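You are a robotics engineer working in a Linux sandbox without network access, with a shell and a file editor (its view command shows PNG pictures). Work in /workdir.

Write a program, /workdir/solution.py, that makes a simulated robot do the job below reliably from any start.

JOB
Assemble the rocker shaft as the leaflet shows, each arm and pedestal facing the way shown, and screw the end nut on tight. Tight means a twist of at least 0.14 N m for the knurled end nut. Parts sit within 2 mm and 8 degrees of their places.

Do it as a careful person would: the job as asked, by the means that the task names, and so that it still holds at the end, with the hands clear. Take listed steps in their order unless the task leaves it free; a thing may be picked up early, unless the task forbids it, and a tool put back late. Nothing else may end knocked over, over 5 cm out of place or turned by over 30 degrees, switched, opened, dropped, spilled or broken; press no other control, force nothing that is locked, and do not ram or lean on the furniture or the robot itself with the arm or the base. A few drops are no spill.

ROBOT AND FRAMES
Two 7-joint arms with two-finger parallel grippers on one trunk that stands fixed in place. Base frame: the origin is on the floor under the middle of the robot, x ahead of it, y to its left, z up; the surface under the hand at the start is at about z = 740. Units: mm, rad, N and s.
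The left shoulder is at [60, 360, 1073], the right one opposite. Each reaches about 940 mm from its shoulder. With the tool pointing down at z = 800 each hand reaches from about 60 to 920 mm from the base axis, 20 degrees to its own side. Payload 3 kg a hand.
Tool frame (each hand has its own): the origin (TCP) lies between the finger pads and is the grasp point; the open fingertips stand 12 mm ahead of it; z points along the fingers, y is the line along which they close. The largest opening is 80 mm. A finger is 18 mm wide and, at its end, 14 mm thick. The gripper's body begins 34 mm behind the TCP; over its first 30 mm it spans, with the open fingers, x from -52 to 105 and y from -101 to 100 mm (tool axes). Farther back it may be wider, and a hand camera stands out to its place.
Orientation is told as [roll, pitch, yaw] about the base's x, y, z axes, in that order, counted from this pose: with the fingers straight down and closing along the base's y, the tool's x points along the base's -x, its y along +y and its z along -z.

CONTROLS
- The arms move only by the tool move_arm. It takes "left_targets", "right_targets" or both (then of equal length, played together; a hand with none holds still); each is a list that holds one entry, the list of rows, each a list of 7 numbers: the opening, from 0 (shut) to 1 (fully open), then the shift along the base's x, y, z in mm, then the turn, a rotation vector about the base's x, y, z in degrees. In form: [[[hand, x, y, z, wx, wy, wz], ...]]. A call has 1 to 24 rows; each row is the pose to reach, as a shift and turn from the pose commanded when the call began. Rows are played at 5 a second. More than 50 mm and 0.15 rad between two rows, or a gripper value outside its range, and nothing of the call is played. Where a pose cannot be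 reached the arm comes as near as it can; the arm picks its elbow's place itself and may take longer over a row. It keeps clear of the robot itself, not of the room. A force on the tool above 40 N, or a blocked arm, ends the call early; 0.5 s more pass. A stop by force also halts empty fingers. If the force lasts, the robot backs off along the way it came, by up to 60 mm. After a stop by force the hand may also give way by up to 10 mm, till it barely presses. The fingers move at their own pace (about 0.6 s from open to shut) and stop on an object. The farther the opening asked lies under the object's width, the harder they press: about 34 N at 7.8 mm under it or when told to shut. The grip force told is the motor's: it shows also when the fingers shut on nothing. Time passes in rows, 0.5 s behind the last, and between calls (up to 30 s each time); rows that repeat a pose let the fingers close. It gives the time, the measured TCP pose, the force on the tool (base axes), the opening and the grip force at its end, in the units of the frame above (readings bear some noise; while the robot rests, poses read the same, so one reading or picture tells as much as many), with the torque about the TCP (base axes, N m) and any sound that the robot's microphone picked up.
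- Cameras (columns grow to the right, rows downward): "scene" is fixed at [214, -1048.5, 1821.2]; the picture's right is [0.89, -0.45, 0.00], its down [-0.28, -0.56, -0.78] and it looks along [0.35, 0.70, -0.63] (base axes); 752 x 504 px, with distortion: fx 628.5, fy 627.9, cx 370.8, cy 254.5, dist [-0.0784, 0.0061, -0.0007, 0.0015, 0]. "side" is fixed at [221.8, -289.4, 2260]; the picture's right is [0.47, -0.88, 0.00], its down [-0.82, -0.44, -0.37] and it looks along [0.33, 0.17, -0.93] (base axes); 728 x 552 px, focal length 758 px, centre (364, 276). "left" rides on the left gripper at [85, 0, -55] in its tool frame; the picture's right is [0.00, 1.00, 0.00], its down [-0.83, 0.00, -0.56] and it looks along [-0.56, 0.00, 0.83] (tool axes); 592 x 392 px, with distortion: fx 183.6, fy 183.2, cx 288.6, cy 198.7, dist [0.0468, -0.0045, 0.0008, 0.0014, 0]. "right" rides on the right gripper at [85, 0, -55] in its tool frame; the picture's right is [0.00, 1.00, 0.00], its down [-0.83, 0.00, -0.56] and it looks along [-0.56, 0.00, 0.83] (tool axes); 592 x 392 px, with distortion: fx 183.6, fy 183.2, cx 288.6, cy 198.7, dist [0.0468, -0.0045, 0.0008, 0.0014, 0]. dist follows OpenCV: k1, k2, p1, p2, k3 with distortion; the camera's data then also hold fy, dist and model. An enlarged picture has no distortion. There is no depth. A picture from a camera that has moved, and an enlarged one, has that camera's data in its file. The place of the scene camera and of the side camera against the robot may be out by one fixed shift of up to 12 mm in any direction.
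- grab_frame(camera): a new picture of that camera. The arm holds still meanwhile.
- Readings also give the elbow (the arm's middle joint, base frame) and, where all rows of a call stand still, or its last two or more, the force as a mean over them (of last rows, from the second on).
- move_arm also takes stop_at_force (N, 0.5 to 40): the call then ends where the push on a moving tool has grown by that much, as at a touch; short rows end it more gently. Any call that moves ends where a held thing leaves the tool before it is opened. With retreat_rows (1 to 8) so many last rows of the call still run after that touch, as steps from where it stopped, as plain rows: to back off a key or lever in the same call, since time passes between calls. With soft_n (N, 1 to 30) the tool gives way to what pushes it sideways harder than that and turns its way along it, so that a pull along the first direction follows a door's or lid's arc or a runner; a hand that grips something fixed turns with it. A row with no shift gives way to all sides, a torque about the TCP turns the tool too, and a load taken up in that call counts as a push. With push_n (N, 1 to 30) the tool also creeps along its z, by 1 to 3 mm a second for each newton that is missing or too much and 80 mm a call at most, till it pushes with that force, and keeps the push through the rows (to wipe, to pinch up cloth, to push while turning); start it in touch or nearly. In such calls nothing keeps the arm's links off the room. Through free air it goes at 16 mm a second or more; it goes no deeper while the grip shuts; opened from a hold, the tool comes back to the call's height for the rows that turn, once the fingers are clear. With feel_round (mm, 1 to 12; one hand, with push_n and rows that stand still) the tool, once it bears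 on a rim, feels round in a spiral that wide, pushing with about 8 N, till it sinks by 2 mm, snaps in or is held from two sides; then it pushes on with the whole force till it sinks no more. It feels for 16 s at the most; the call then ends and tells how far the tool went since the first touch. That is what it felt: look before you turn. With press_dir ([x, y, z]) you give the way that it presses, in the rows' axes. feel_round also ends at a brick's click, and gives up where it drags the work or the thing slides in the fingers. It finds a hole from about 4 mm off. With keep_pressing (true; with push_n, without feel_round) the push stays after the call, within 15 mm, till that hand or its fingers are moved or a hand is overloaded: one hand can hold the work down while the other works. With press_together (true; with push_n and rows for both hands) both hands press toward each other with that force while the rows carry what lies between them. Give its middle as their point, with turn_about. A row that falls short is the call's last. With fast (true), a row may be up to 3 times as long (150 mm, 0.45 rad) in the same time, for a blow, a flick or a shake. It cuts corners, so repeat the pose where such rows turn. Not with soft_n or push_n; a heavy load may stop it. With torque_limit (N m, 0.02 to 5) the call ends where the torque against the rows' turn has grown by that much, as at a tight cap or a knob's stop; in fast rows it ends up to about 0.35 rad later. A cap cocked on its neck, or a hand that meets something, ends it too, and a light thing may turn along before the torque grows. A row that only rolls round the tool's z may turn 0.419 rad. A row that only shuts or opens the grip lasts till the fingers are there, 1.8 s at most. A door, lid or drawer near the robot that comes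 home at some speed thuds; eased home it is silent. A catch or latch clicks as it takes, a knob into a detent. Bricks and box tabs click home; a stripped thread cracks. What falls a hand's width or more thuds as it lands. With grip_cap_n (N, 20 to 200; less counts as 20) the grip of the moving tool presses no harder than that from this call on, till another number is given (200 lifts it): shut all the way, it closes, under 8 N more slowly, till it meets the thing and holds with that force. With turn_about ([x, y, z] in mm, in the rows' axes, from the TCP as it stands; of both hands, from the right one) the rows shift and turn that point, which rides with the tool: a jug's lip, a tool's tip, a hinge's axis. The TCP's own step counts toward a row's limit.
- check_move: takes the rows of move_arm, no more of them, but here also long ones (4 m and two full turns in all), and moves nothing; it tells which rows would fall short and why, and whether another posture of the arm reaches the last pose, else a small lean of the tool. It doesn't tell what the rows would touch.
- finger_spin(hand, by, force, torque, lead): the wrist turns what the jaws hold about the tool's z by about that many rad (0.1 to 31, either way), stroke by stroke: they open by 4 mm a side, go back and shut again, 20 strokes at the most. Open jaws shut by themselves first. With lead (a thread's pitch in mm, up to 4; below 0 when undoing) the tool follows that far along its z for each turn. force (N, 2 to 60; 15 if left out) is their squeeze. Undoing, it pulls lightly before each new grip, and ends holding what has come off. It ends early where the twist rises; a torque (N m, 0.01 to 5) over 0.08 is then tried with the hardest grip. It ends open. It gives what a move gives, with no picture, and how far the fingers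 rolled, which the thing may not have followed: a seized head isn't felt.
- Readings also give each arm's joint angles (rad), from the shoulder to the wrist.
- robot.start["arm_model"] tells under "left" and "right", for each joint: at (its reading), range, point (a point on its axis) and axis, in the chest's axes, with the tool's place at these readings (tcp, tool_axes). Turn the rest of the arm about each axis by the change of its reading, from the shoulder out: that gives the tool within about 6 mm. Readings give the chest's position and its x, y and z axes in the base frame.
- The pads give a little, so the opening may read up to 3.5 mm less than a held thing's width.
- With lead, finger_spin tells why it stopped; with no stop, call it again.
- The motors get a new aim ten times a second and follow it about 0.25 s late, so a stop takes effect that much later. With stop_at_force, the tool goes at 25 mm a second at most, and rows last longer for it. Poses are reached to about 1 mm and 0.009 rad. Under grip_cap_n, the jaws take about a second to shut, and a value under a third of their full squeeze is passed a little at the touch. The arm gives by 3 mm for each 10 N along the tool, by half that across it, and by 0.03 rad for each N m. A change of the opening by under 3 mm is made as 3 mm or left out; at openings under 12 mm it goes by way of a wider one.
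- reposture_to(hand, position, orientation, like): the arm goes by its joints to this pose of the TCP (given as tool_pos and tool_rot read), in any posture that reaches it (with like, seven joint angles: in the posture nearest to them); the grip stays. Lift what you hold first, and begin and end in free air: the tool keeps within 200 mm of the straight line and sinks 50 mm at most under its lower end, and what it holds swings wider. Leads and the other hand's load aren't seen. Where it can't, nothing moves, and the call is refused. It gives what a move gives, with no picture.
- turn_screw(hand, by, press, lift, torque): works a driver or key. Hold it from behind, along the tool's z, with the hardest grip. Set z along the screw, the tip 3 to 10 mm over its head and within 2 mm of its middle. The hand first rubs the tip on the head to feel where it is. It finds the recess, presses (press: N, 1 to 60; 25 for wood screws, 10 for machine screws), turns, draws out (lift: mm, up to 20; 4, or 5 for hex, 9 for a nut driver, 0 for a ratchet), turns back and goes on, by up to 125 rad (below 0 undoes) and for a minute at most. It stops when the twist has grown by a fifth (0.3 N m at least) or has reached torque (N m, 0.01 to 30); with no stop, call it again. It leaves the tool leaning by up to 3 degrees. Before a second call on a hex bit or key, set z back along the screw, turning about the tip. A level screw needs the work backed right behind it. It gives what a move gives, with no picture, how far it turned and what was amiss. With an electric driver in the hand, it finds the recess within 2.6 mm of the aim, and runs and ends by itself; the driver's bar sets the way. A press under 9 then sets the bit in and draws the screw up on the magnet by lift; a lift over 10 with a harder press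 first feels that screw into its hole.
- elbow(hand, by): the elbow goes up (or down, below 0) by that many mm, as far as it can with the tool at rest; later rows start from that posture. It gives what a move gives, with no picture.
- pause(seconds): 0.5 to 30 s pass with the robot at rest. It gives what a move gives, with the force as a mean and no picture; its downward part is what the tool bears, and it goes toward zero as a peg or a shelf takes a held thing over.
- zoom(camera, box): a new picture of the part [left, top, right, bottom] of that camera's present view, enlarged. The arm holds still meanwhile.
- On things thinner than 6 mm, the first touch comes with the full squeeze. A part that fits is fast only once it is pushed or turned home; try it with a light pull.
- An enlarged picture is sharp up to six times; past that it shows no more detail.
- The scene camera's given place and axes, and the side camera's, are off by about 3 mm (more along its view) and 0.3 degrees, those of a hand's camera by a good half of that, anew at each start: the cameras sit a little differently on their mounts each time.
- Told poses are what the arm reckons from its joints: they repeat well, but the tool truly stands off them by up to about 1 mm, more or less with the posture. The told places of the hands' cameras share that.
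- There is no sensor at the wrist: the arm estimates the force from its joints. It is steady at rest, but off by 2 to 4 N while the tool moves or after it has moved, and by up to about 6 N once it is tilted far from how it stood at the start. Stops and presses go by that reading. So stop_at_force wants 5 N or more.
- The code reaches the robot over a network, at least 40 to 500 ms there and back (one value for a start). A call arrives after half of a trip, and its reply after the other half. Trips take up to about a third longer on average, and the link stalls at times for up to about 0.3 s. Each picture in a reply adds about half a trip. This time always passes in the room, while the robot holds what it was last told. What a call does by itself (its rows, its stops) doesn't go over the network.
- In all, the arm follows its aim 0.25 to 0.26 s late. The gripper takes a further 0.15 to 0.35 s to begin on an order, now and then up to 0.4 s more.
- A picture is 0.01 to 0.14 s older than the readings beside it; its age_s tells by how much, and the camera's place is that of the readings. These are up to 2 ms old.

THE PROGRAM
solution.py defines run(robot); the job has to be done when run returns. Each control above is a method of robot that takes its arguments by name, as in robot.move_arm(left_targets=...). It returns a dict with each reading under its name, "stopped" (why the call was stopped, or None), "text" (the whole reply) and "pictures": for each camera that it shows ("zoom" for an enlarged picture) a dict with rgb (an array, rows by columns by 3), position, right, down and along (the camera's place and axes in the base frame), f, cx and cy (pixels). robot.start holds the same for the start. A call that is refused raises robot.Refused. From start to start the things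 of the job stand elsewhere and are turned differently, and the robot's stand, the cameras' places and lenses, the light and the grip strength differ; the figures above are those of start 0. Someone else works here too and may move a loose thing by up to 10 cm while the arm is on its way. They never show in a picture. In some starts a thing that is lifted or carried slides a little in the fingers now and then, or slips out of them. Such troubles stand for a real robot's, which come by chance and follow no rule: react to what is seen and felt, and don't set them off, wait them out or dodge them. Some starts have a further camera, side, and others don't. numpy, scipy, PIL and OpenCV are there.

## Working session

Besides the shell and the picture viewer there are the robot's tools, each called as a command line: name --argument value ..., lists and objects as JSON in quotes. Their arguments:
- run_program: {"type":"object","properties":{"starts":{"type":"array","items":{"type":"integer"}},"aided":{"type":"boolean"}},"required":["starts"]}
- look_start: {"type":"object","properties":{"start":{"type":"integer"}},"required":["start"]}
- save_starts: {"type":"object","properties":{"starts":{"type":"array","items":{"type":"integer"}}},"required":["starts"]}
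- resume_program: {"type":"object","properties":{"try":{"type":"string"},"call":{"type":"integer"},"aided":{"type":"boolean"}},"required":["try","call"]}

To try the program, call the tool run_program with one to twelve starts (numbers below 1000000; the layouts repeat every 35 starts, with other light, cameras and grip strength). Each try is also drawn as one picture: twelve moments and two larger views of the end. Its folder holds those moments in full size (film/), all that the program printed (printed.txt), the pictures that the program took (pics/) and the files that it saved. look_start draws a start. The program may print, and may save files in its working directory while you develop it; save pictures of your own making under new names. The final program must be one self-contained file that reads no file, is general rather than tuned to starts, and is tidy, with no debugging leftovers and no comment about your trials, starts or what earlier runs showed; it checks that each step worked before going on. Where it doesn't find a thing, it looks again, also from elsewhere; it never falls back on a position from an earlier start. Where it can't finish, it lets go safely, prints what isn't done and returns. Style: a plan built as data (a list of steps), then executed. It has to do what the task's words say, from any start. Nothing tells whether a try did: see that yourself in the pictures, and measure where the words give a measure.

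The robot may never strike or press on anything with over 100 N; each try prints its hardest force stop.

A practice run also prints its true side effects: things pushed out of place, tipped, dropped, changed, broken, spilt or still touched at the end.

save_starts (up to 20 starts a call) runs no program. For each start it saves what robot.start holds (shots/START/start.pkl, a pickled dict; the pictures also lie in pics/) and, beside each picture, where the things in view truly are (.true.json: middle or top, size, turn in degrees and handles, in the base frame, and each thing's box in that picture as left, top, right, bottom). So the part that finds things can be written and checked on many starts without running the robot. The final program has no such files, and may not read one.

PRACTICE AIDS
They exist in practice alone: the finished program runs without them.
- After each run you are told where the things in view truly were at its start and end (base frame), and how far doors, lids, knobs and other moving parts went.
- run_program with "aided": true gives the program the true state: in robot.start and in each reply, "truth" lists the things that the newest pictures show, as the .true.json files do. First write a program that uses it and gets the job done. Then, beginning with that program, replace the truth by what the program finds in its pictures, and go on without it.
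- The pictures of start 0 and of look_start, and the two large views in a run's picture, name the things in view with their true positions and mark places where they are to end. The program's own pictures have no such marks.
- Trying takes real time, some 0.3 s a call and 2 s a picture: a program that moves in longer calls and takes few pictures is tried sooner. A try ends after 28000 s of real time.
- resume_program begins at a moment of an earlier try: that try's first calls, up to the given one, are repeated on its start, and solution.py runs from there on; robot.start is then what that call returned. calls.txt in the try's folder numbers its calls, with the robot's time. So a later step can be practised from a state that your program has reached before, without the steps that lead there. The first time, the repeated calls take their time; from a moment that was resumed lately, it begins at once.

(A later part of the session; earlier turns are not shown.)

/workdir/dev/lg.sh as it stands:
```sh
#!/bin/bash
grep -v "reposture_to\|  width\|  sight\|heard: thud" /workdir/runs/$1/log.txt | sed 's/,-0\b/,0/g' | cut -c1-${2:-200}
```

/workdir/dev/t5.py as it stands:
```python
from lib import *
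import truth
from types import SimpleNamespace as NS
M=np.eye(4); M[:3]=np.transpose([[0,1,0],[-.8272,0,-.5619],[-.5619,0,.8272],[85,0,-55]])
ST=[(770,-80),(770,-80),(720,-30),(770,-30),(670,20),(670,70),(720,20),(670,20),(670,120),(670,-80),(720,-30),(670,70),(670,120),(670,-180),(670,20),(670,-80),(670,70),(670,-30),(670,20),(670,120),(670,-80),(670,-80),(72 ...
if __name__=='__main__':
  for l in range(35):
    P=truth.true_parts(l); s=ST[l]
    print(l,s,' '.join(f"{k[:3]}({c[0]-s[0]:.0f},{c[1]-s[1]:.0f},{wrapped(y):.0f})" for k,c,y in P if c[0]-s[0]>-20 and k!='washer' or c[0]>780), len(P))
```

```bash
cd /workdir; cat dev/sim.py dev/simpatch.py dev/e13.py dev/e12.py dev/resume.py; ls runs/027_start165
```

```text
"""Offline run of the real Job on a world without physics: checks planning only."""
from fake import *
import traceback
from multiprocessing import Pool
G={}
def P(T):
    a=Rotation.from_matrix(T[:3,:3]*((-1,1,-1) if T[2,2]<-0.05 else 1)).as_euler('ZYX',degrees=True)
    return '(%.0f,%.0f,%.0f|%.0f,%.0f,%.0f)'%(*(T[:3,3]-np.r_[G['job'].stand[:2,3],0]),*a)
def log(*a): G['log'].append(' '.join(map(str,a)))
def play(s,poses,**o):
    poses=np.array(poses); job=G['job']; G['calls']+=1
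    if G['calls']>900: raise RuntimeError('cap')
    room=Room([(PLATE,job.stand),*job.fixtures()])
    c=room.check(s.arm,poses,max(s.opening,s.width) if not s.load and s.opening else s.width)[0]
    c=c[(poses[:,2,3]>790)|(c<-50)|(c>-19)]
    if len(c) and c.min()<G['limit']: log('   ! clearance %.0f'%c.min(),s.name,P(poses[-1]),o); G['worst']=min(G['worst'],c.min())
    s.pose=poses[-1]; s.width=s.opening if s.opening>0 else G['width']-1
Hand.play=play; Hand.lift_elbow=lambda s:None; Hand.call=lambda s,c,**k:'the twist rose'
Hand.overlook=lambda s,area,scale:area
Hand.close_up=lambda s,p:None
def note(s,area,keep=lambda p:True):
    found=[]
    for p in list(s.loose):
        x,y=p.place()[:2]
        if area[0]<x<area[1] and area[2]<y<area[3] and keep(p):
            q=Part(p.kind,shifted(p.pose,np.r_[G['rng'].normal(0,0.4,2),0])); s.loose.remove(p); s.loose.append(q); found.append(q)
    return found
Job.note=note
Job.look_at_load=lambda s,h:None
def wrap(name,f):
    g=getattr(Job,name)
    def h(s,*a,**k): f(s,*a,**k); return g(s,*a,**k)
    h.__name__=name; setattr(Job,name,h)
def on_take(s,g):
    G['width']=g.width; aside=gap(g.target,s.stand)>1; G['aside']+=aside
    c=s.room().check(g.hand.arm,g.pose[None],g.opening)[0][0]; c2=s.room().check(g.hand.arm,(g.target@inverse(g.held))[None],g.width+4)[0][0]
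    log('ASIDE' if aside else 'take',g.part.kind.name,g.hand.name,P(g.pose),'cost %.1f clear %.0f %.0f'%(g.cost,c,c2),P(g.target@inverse(g.held)))
def on_slide(s,w):
    G['slides']+=1; c=s.room(w.part).check(w.hand.arm,np.array([shifted(w.pose,f*w.shift) for f in np.linspace(0,1,12)]),w.opening)[0].min(); G['sl'].append(round(c))
    log('SLIDE',w.part.kind.name,P(w.part.pose),w.hand.name,P(w.pose),w.shift.round(),'cost %.1f clear %.0f'%(w.cost,c))
wrap('take',on_take); wrap('slide',on_slide)
def patch():
    if hasattr(Job,'height_on_shaft'):
        def hs(s,kind):
            hand=min(s.hands,key=lambda hand:gap(hand.pose,s.stand)); s.stand_view(hand); return 0
        Job.height_on_shaft=hs
if os.path.exists('/workdir/dev/simpatch.py'): exec(open('/workdir/dev/simpatch.py').read())
else: patch()
def print(*a,**k):
    if 'job' in G: log('PRINT',*a); G['trouble']+=not str(a[0]).startswith('nut')
import lib; lib.print=print
def one(arg):
    l,seed=arg if isinstance(arg,tuple) else (arg,0)
    job=fake(l); G.update(job=job,log=[],calls=0,aside=0,slides=0,trouble=0,worst=9,limit=0,sl=[],rng=np.random.default_rng(l+100*seed)); t=time.process_time(); ok=True
    if 'prepare' in globals(): prepare(job,seed)
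    try:
        for a,*r in PLAN[1:]:
            if not attempt(job,getattr(Job,a.__name__),*r): ok=False; break
    except Exception as e: log(traceback.format_exc()); ok=False
    open(f'/tmp/sim_{l}_{seed}.txt','w').write('\n'.join(G['log'])+'\n')
    return f"L{l}/{seed} {'ok' if ok else 'FAIL'} aside {G['aside']} slides {G['sl']} troubles {G['trouble']} worst {G['worst']:.0f} calls {G['calls']} cpu {time.process_time()-t:.0f}"
if __name__=='__main__':
    L=[tuple(map(int,a.split('/'))) if '/' in a else int(a) for a in sys.argv[1:]] or range(35)
    with Pool(2) as p:
        for r in p.imap(one,L): sys.stdout.write(r+'\n'); sys.stdout.flush()
def _on_shaft(s,kind):
    s.stand_view(); return Part(kind,s.stand@frame((0,0,s.seat()))) if G.pop('put',0) else None
Job.on_shaft=_on_shaft
_lo=Job.lower_on_shaft
def _lower(s,g):
    if g.hand.load.kind.shape is NUT:
        f=Hand.feel; Hand.feel=lambda h,p,*a:(f(h,shifted(p,6*UP),*a),'stop')[1]
        try: _lo(s,g)
        finally: Hand.feel=f
    else: _lo(s,g)
    G['put']=1
Job.lower_on_shaft=_lower
def _tighten(s,h,**k): h.load=None; h.opening=h.width=33; return True
Job.tighten=_tighten
def _worst(s):
    s.stand_view(); arms=[p for p in s.stack if p.kind.shape is ARM]
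    todo=G.setdefault('turns%d'%id(s),[(i,t) for i in range(4) for t in (10,-10)] if os.environ.get('NUDGE') else [])
    for p in arms: p.pose=s.stand@frame((0,0,p.pose[2,3]-TABLE))
    if todo:
        i,t=todo.pop(); arms[i].pose=arms[i].pose@frame(yaw=t); return arms[i]
    return arms[0]
Job.worst_arm=_worst
import lib
_nudge=nudge
def nudge_(room,hands,part,spot,press):
    w=_nudge(room,hands,part,spot,press); log('NUDGE',np.round(spot-G['job'].stand[:3,3]),*((w.hand.name,P(w.pose),'cost %.1f'%w.cost) if w else ('NONE',))); return w
lib.nudge=nudge_
def fit_(v,sh,pose,sp):
    h=G['job'].errand[0]; c=apply(inverse(h.pose@h.mount),pose[:3,3]); log('  sight',P(h.pose),np.round(c[:2]/c[2],2),'slant %.0f'%np.degrees(np.arcsin(norm(unit(pose[:3,3]-(h.pose@h.mount)[:3,3])[:2])))); return pose,1
lib.fit=fit_
def run(robot):
    robot=_R(robot); job=Job(robot,STACK+['end nut']); job.survey(); rng=np.random.default_rng(1)
    def look(part,hand):
        pl=lookout(job.room(),hand,part.place(),(900,950,1000)); job.travel(hand,pl.pose)
        f=job.note(hand.overlook(around(part.place(),130),1.6),lambda p:p.kind is part.kind and norm(p.place()-part.place())<120)
        return f[0]
    hand=job.hands[0]; home=np.array([510,20,740.])
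    part=min(job.known(KINDS['pedestal']),key=lambda p:norm(p.place()-home))
    for _ in range(4):
        try:
            part=look(part,hand); job.carry_out(transfer(job.room(),grasps(job.room(),hand,part),frame(home)[None],0)); part=job.touched; break
        except Trouble as e: _log(e); job.recover(e); job.search(lambda:job.known(part.kind)); part=job.known(part.kind)[0]
    part=look(part,hand)
    for i in range(24):
        try:
            job.disturbed=set(); room=job.room(part); variant=i%3; spot=(0,0,0,1,1,1,0,0,0,4,4,4)[i%12]
            if variant==0:
                A=(rng.uniform(-180,180),rng.uniform(-30,30),rng.choice([-1,1])*rng.uniform(30,58))
            for k in range(40):
                T=tool_frame((0,0,0),*A); C=box((-9,9),(-54,-40,40,54),(12,))@T[:3,:3].T; w=np.exp(-C[:,2]+C[:,2].min())[:,None]
                pose=shifted(T,part.spots()[spot]-3*UP-(w*C).sum(0)/w.sum())
                d=unit(home-part.place()+np.r_[rng.normal(size=2)*15,0])*50
                if room.check(hand.arm,np.array([pose,shifted(pose,d),raised(pose,SAFE_Z)]),OPEN)[0].min()>8: break
                A=(rng.uniform(-180,180),A[1],A[2])
            hand.opening=OPEN; job.travel(hand,shifted(pose,15*UP)); F=lambda:np.round(_S['last']['left_force'],1).tolist()
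            touched=hand.feel(shifted(pose,-5*UP),7); z=hand.pose[2,3]-pose[2,3]; f0=F(); p0=hand.pose
            if variant==0:
                st=shifted(hand.pose,-1.5*UP); r=hand.play([st,*hand.arm.line(st,shifted(st,d),4)],stop_at_force=16); f1=None
            elif variant==1:
                st=shifted(hand.pose,-3*UP); hand.play([st,st]); f1=F(); dz=(hand.pose-st)[2,3]
                r=hand.play(hand.arm.line(hand.pose,shifted(hand.pose,d),4),stop_at_force=16); f1=f1+[round(dz,1)]
            else:
                r=hand.play([p0,p0,p0,*hand.arm.line(p0,shifted(p0,d),4)],push_n=8,press_dir=[0,0,-1]); f1=None
            f2=F(); m=(hand.pose-p0)[:3,3]; before=part.spots()[spot]
            part.pose=shifted(part.pose,d/2); hand.feel(shifted(hand.pose,25*UP),20); part=look(part,hand)
            _log('EXP var',variant,'spot',spot,np.round(A),'z%.1f'%z,'cmd',d[:2].round(),'hand',m.round(1),'part',(part.spots()[spot]-before)[:2].round(),'F',f0,f1,f2,(r or '')[:30])
        except Trouble as e: _log('EXP trouble',e); job.recover(e)
_DONE=8; _DIST=["washer"]; _STEPS=9; _PEGS=[(791,-251),(770,-191),(734,-270),(713,-210)]
# dev: go on from a moment of an earlier try; _DONE parts are on the shaft
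_fs=find_stand; _J={}
def find_stand(v):
    s=_fs(v); j=_J['job']; j.stand=s; j.stack=[]
    for n in STACK[:_DONE]: j.add_to_stack(KINDS[n])
    return s
_init=Job.__init__
def _i(s,*a):
    r=a[0]; r.start=dict(r.start,pictures={h:r.grab_frame(camera=h)['pictures'][h] for h in HANDS})
    _init(s,*a); _J['job']=s; s.disturbed={KINDS[n] for n in _DIST}; s.pegs=[frame((*p,755)) for p in _PEGS]
    for h in s.hands: h.opening=h.width; h.play(h.arm.line(h.pose,raised(h.pose,1000),30))
Job.__init__=_i
PLAN=[PLAN[0]]+PLAN[2+_DONE:][:_STEPS]
calls.txt
data.pkl
film
film.png
log.txt
pics
printed.txt
solution.py
v001_top.jpg
v002_top.jpg
v003_stand.jpg
v004_stand.jpg
v005_top.jpg
v006_top.jpg
v007_top.jpg
v008_top.jpg
v009_top.jpg
v010_top.jpg
v011_top.jpg
v012_top.jpg
v013_top.jpg
v014_top.jpg
v015_sight.jpg
v016_load.jpg
v017_stand.jpg
v018_top.jpg
v019_sight.jpg
v020_load.jpg
v021_stand.jpg
v022_top.jpg
v023_sight.jpg
v024_load.jpg
v025_stand.jpg
v026_top.jpg
v027_sight.jpg
v028_load.jpg
v029_stand.jpg
v030_top.jpg
v031_sight.jpg
v032_load.jpg
v033_stand.jpg
v034_top.jpg
v035_sight.jpg
v036_load.jpg
v037_stand.jpg
v038_top.jpg
v039_sight.jpg
v040_load.jpg
v041_stand.jpg
v042_top.jpg
v043_sight.jpg
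v044_load.jpg
v045_stand.jpg
```

```bash
cd /workdir/dev; bash lg.sh 027_start165 230 | head -48; cat world.py
```

```text
   3 c28   saw v001_top red arm(611.6,269.6,740.0|-93,0,0)err(-0.0,0.5,0|0) red arm(529.9,303.1,740.0|155,0,0)err(0.1,0.5,0|1) blue arm(761.0,246.3,740.0|-167,0,0)err(-0.6,0.4,0|1) blue arm(727.9,150.2,740.0|-73,0,0)err(-0.7,0.9,0
   3 c28   saw v002_top red arm(612.4,267.6,740.0|-92,0,0) red arm(530.3,301.5,740.0|155,0,0) blue arm(762.5,246.5,740.0|-168,0,0) blue arm(729.6,150.4,740.0|-72,0,0) washer(810.2,-226.0,755.0|-0,0,0) washer(821.3,-162.8,755.0|0,0
  38 c42 stand (721.9,-30.9,740.0|-0,0,0) cards ['(860.6,257.7,740.0|0,29,0)', '(899.6,-294.8,740.0|-1,21,0)'] 12
  51 c49   saw v005_top pedestal(892.6,-35.6,740.0|-106,0,0)err(0.3,0.7,0|1)
  51 c49 SLIDE pedestal right (894.7,-59.1,809.2|119,-26,-56) [-73. -42.   0.] cost 30.0 clear 4
  72 c54    stop: move_arm stopped in row 6 (right hand): the force on the tool changed by as much as was asked; the  ('r', [895.0, -59.5, 812.7], [0.4, 1.6, 2.2])
  91 c64   saw v006_top
  91 c64 look_over [819. -78. 740.]
 102 c72   saw v007_top washer(809.1,-225.7,755.0|-0,0,0)err(1.1,0.7,0|0) washer(749.7,-215.3,755.0|-0,0,0)err(1.7,0.3,0|0) washer(760.9,-152.0,755.0|0,0,0)err(0.9,0.0,0|0) washer(820.2,-162.5,755.0|0,0,0)err(1.2,0.5,0|0) pedestal
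 112 c78   saw v008_top pedestal(901.9,-32.1,740.0|-115,0,0)err(2.4,0.7,0|1)
 112 c78 SLIDE pedestal right (900.8,-61.1,808.0|-64,33,60) [-18. -31.   0.] cost 49.1 clear 4
 135 c83    stop: move_arm stopped in row 7 (right hand): the force on the tool changed by as much as was asked; the  ('r', [901.3, -61.0, 811.4], [1.9, 2.2, 1.5])
 165 c96   saw v009_top pedestal(901.1,-28.6,740.0|-118,0,0)err(0.3,0.3,0|0)
 165 c96 SLIDE pedestal right (899.0,-49.0,809.3|-59,28,58) [-18. -31.   0.] cost 49.6 clear 4
 195 c104    stop: move_arm stopped in row 6 (right hand): the force on the tool changed by as much as was asked; the  ('r', [899.3, -49.3, 812.5], [1.3, 1.0, 2.5])
 218 c115   saw v010_top pedestal(905.9,-19.1,740.0|-118,0,0)err(1.1,0.8,0|0)
 225 c121   saw v011_top washer(749.0,-214.7,755.0|0,0,0)err(1.0,0.3,0|0)
 231 c127   saw v012_top washer(808.0,-225.1,755.0|-0,0,0)err(0.0,0.1,0|0)
 236 c133   saw v013_top washer(749.0,-214.8,755.0|-0,0,0)err(1.0,0.2,0|0)
 242 c139   saw v014_top washer(807.5,-224.8,755.0|-0,0,0)err(-0.5,0.2,0|0)
 242 c139 TAKE washer right (807.5,-224.8,763.0|-0,0,0) open 44.0 cost 5.6 to (721.9,-30.9,916.0|-0,0,0)
 258 c150   load v016_load [-0.1 -0.  -0.7] [ 0.  -0.3 -0. ] share 0.97
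 263 c152   let go (719.9,-29.5,915.5|-0,1,0) (720.0,-29.5,908.2|-0,0,0) F [0.1, -3.1, 0.8]
 269 c157   seat v017_stand washer dz 0.7 turn -0 tilt 0
 286 c167   saw v018_top red arm(612.0,269.4,740.0|-93,0,0)err(0.4,0.2,0|0)
 286 c167 TAKE red arm left (613.1,269.3,756.3|177,-9,0) open 42.0 cost 7.8 to (720.0,-28.7,931.3|-90,-9,0)
 309 c179   load v020_load [ 0.5  0.  -0. ] [ 0.4 -1.2  4.7] share 0.91
 313 c181   let go (720.1,-29.2,931.5|-85,-8,-1) (720.0,-29.8,915.2|-0,0,0) F [1.0, 0.1, 0.2]
 323 c187   seat v021_stand red arm dz 0.4 turn -1 tilt 0
 339 c197   saw v022_top pedestal(569.4,76.3,740.0|52,0,0)err(0.3,0.6,0|-0)
 339 c197 TAKE pedestal right (569.4,76.3,759.0|52,0,0) open 44.0 cost 4.4 to (719.9,-29.7,927.0|-0,0,0)
 358 c209   load v024_load [-1.  -0.   0.7] [ 0.2  3.6 -0.8] share 0.94
 363 c211   let go (719.6,-29.9,927.9|-1,-4,0) (720.7,-30.0,908.3|-0,0,0) F [3.0, -1.3, 2.4]
 370 c217   seat v025_stand pedestal dz 1.6 turn 1 tilt 0
 388 c228   saw v026_top blue arm(728.4,150.7,740.0|-72,0,0)err(-0.2,0.4,0|1)
 388 c228 TAKE blue arm left (728.4,150.7,756.0|-162,0,0) open 42.0 cost 6.5 to (719.8,-30.1,931.0|-90,0,0)
 410 c240   load v028_load [ 0.3  0.  -0.3] [ 0.2 -0.9  0.8] share 0.91
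 414 c242   let go (720.1,-30.6,930.6|-89,1,0) (720.1,-30.3,914.9|-0,0,0) F [0.7, 0.7, 1.3]
 424 c248   seat v029_stand blue arm dz 0.2 turn -1 tilt 0
 438 c258   saw v030_top washer(748.8,-214.8,755.0|-0,0,0)err(0.8,0.2,0|0)
 438 c258 TAKE washer right (748.8,-214.8,763.0|-0,0,0) open 44.0 cost 5.6 to (719.9,-30.4,916.0|-0,0,0)
 458 c270   load v032_load [ 0.1 -0.   0.2] [ 0.  -0.3 -0. ] share 0.97
 463 c272   let go (720.5,-30.0,916.9|-0,1,0) (720.3,-30.1,908.7|-0,0,0) F [0.4, -0.2, 0.1]
 469 c277   seat v033_stand washer dz 1.1 turn -0 tilt 0
 474 c283   saw v034_top spring(668.8,-147.9,739.7|-0,0,0)err(0.8,0.9,0|0)
 474 c283 TAKE spring right (668.8,-147.9,759.7|-0,0,0) open 39.0 cost 5.0 to (720.0,-29.9,928.0|-0,0,0)
 490 c294   load v036_load [-0.5 -0.1  1.1] [0.1 0.5 0. ] share 0.78
 495 c296   let go (720.4,-30.0,929.7|0,-1,0) (720.9,-30.1,908.6|-0,0,0) F [3.9, 0.0, 1.7]
from t5 import *
CP=pickle.load(open('/workdir/dev/cards.pkl','rb')); CP2=pickle.load(open('/workdir/dev/cards2.pkl','rb'))
def world(l):
    st=pickle.load(open(f'/workdir/shots/{l}/start.pkl','rb'))
    H=[NS(name=h,arm=Kinematics(st['arm_model'][h],st['chest position']),mount=M,effort=lambda p:0) for h in HANDS]
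    stand=frame((*ST[l],740)); P=[Part(KINDS[k],frame(c,y)) for k,c,y in truth.true_parts(l)]
    x,y,w=CP[l][0]
    cards=[(CARDS[0].bulk(),CP2[l][0] if l in CP2 else frame((x-6,y,740),w,29.4)),(CARDS[1].bulk(),frame((ST[l][0]+175.5,ST[l][1]-264.5,740),0,20.8))]
    return H,stand,cards,P
```

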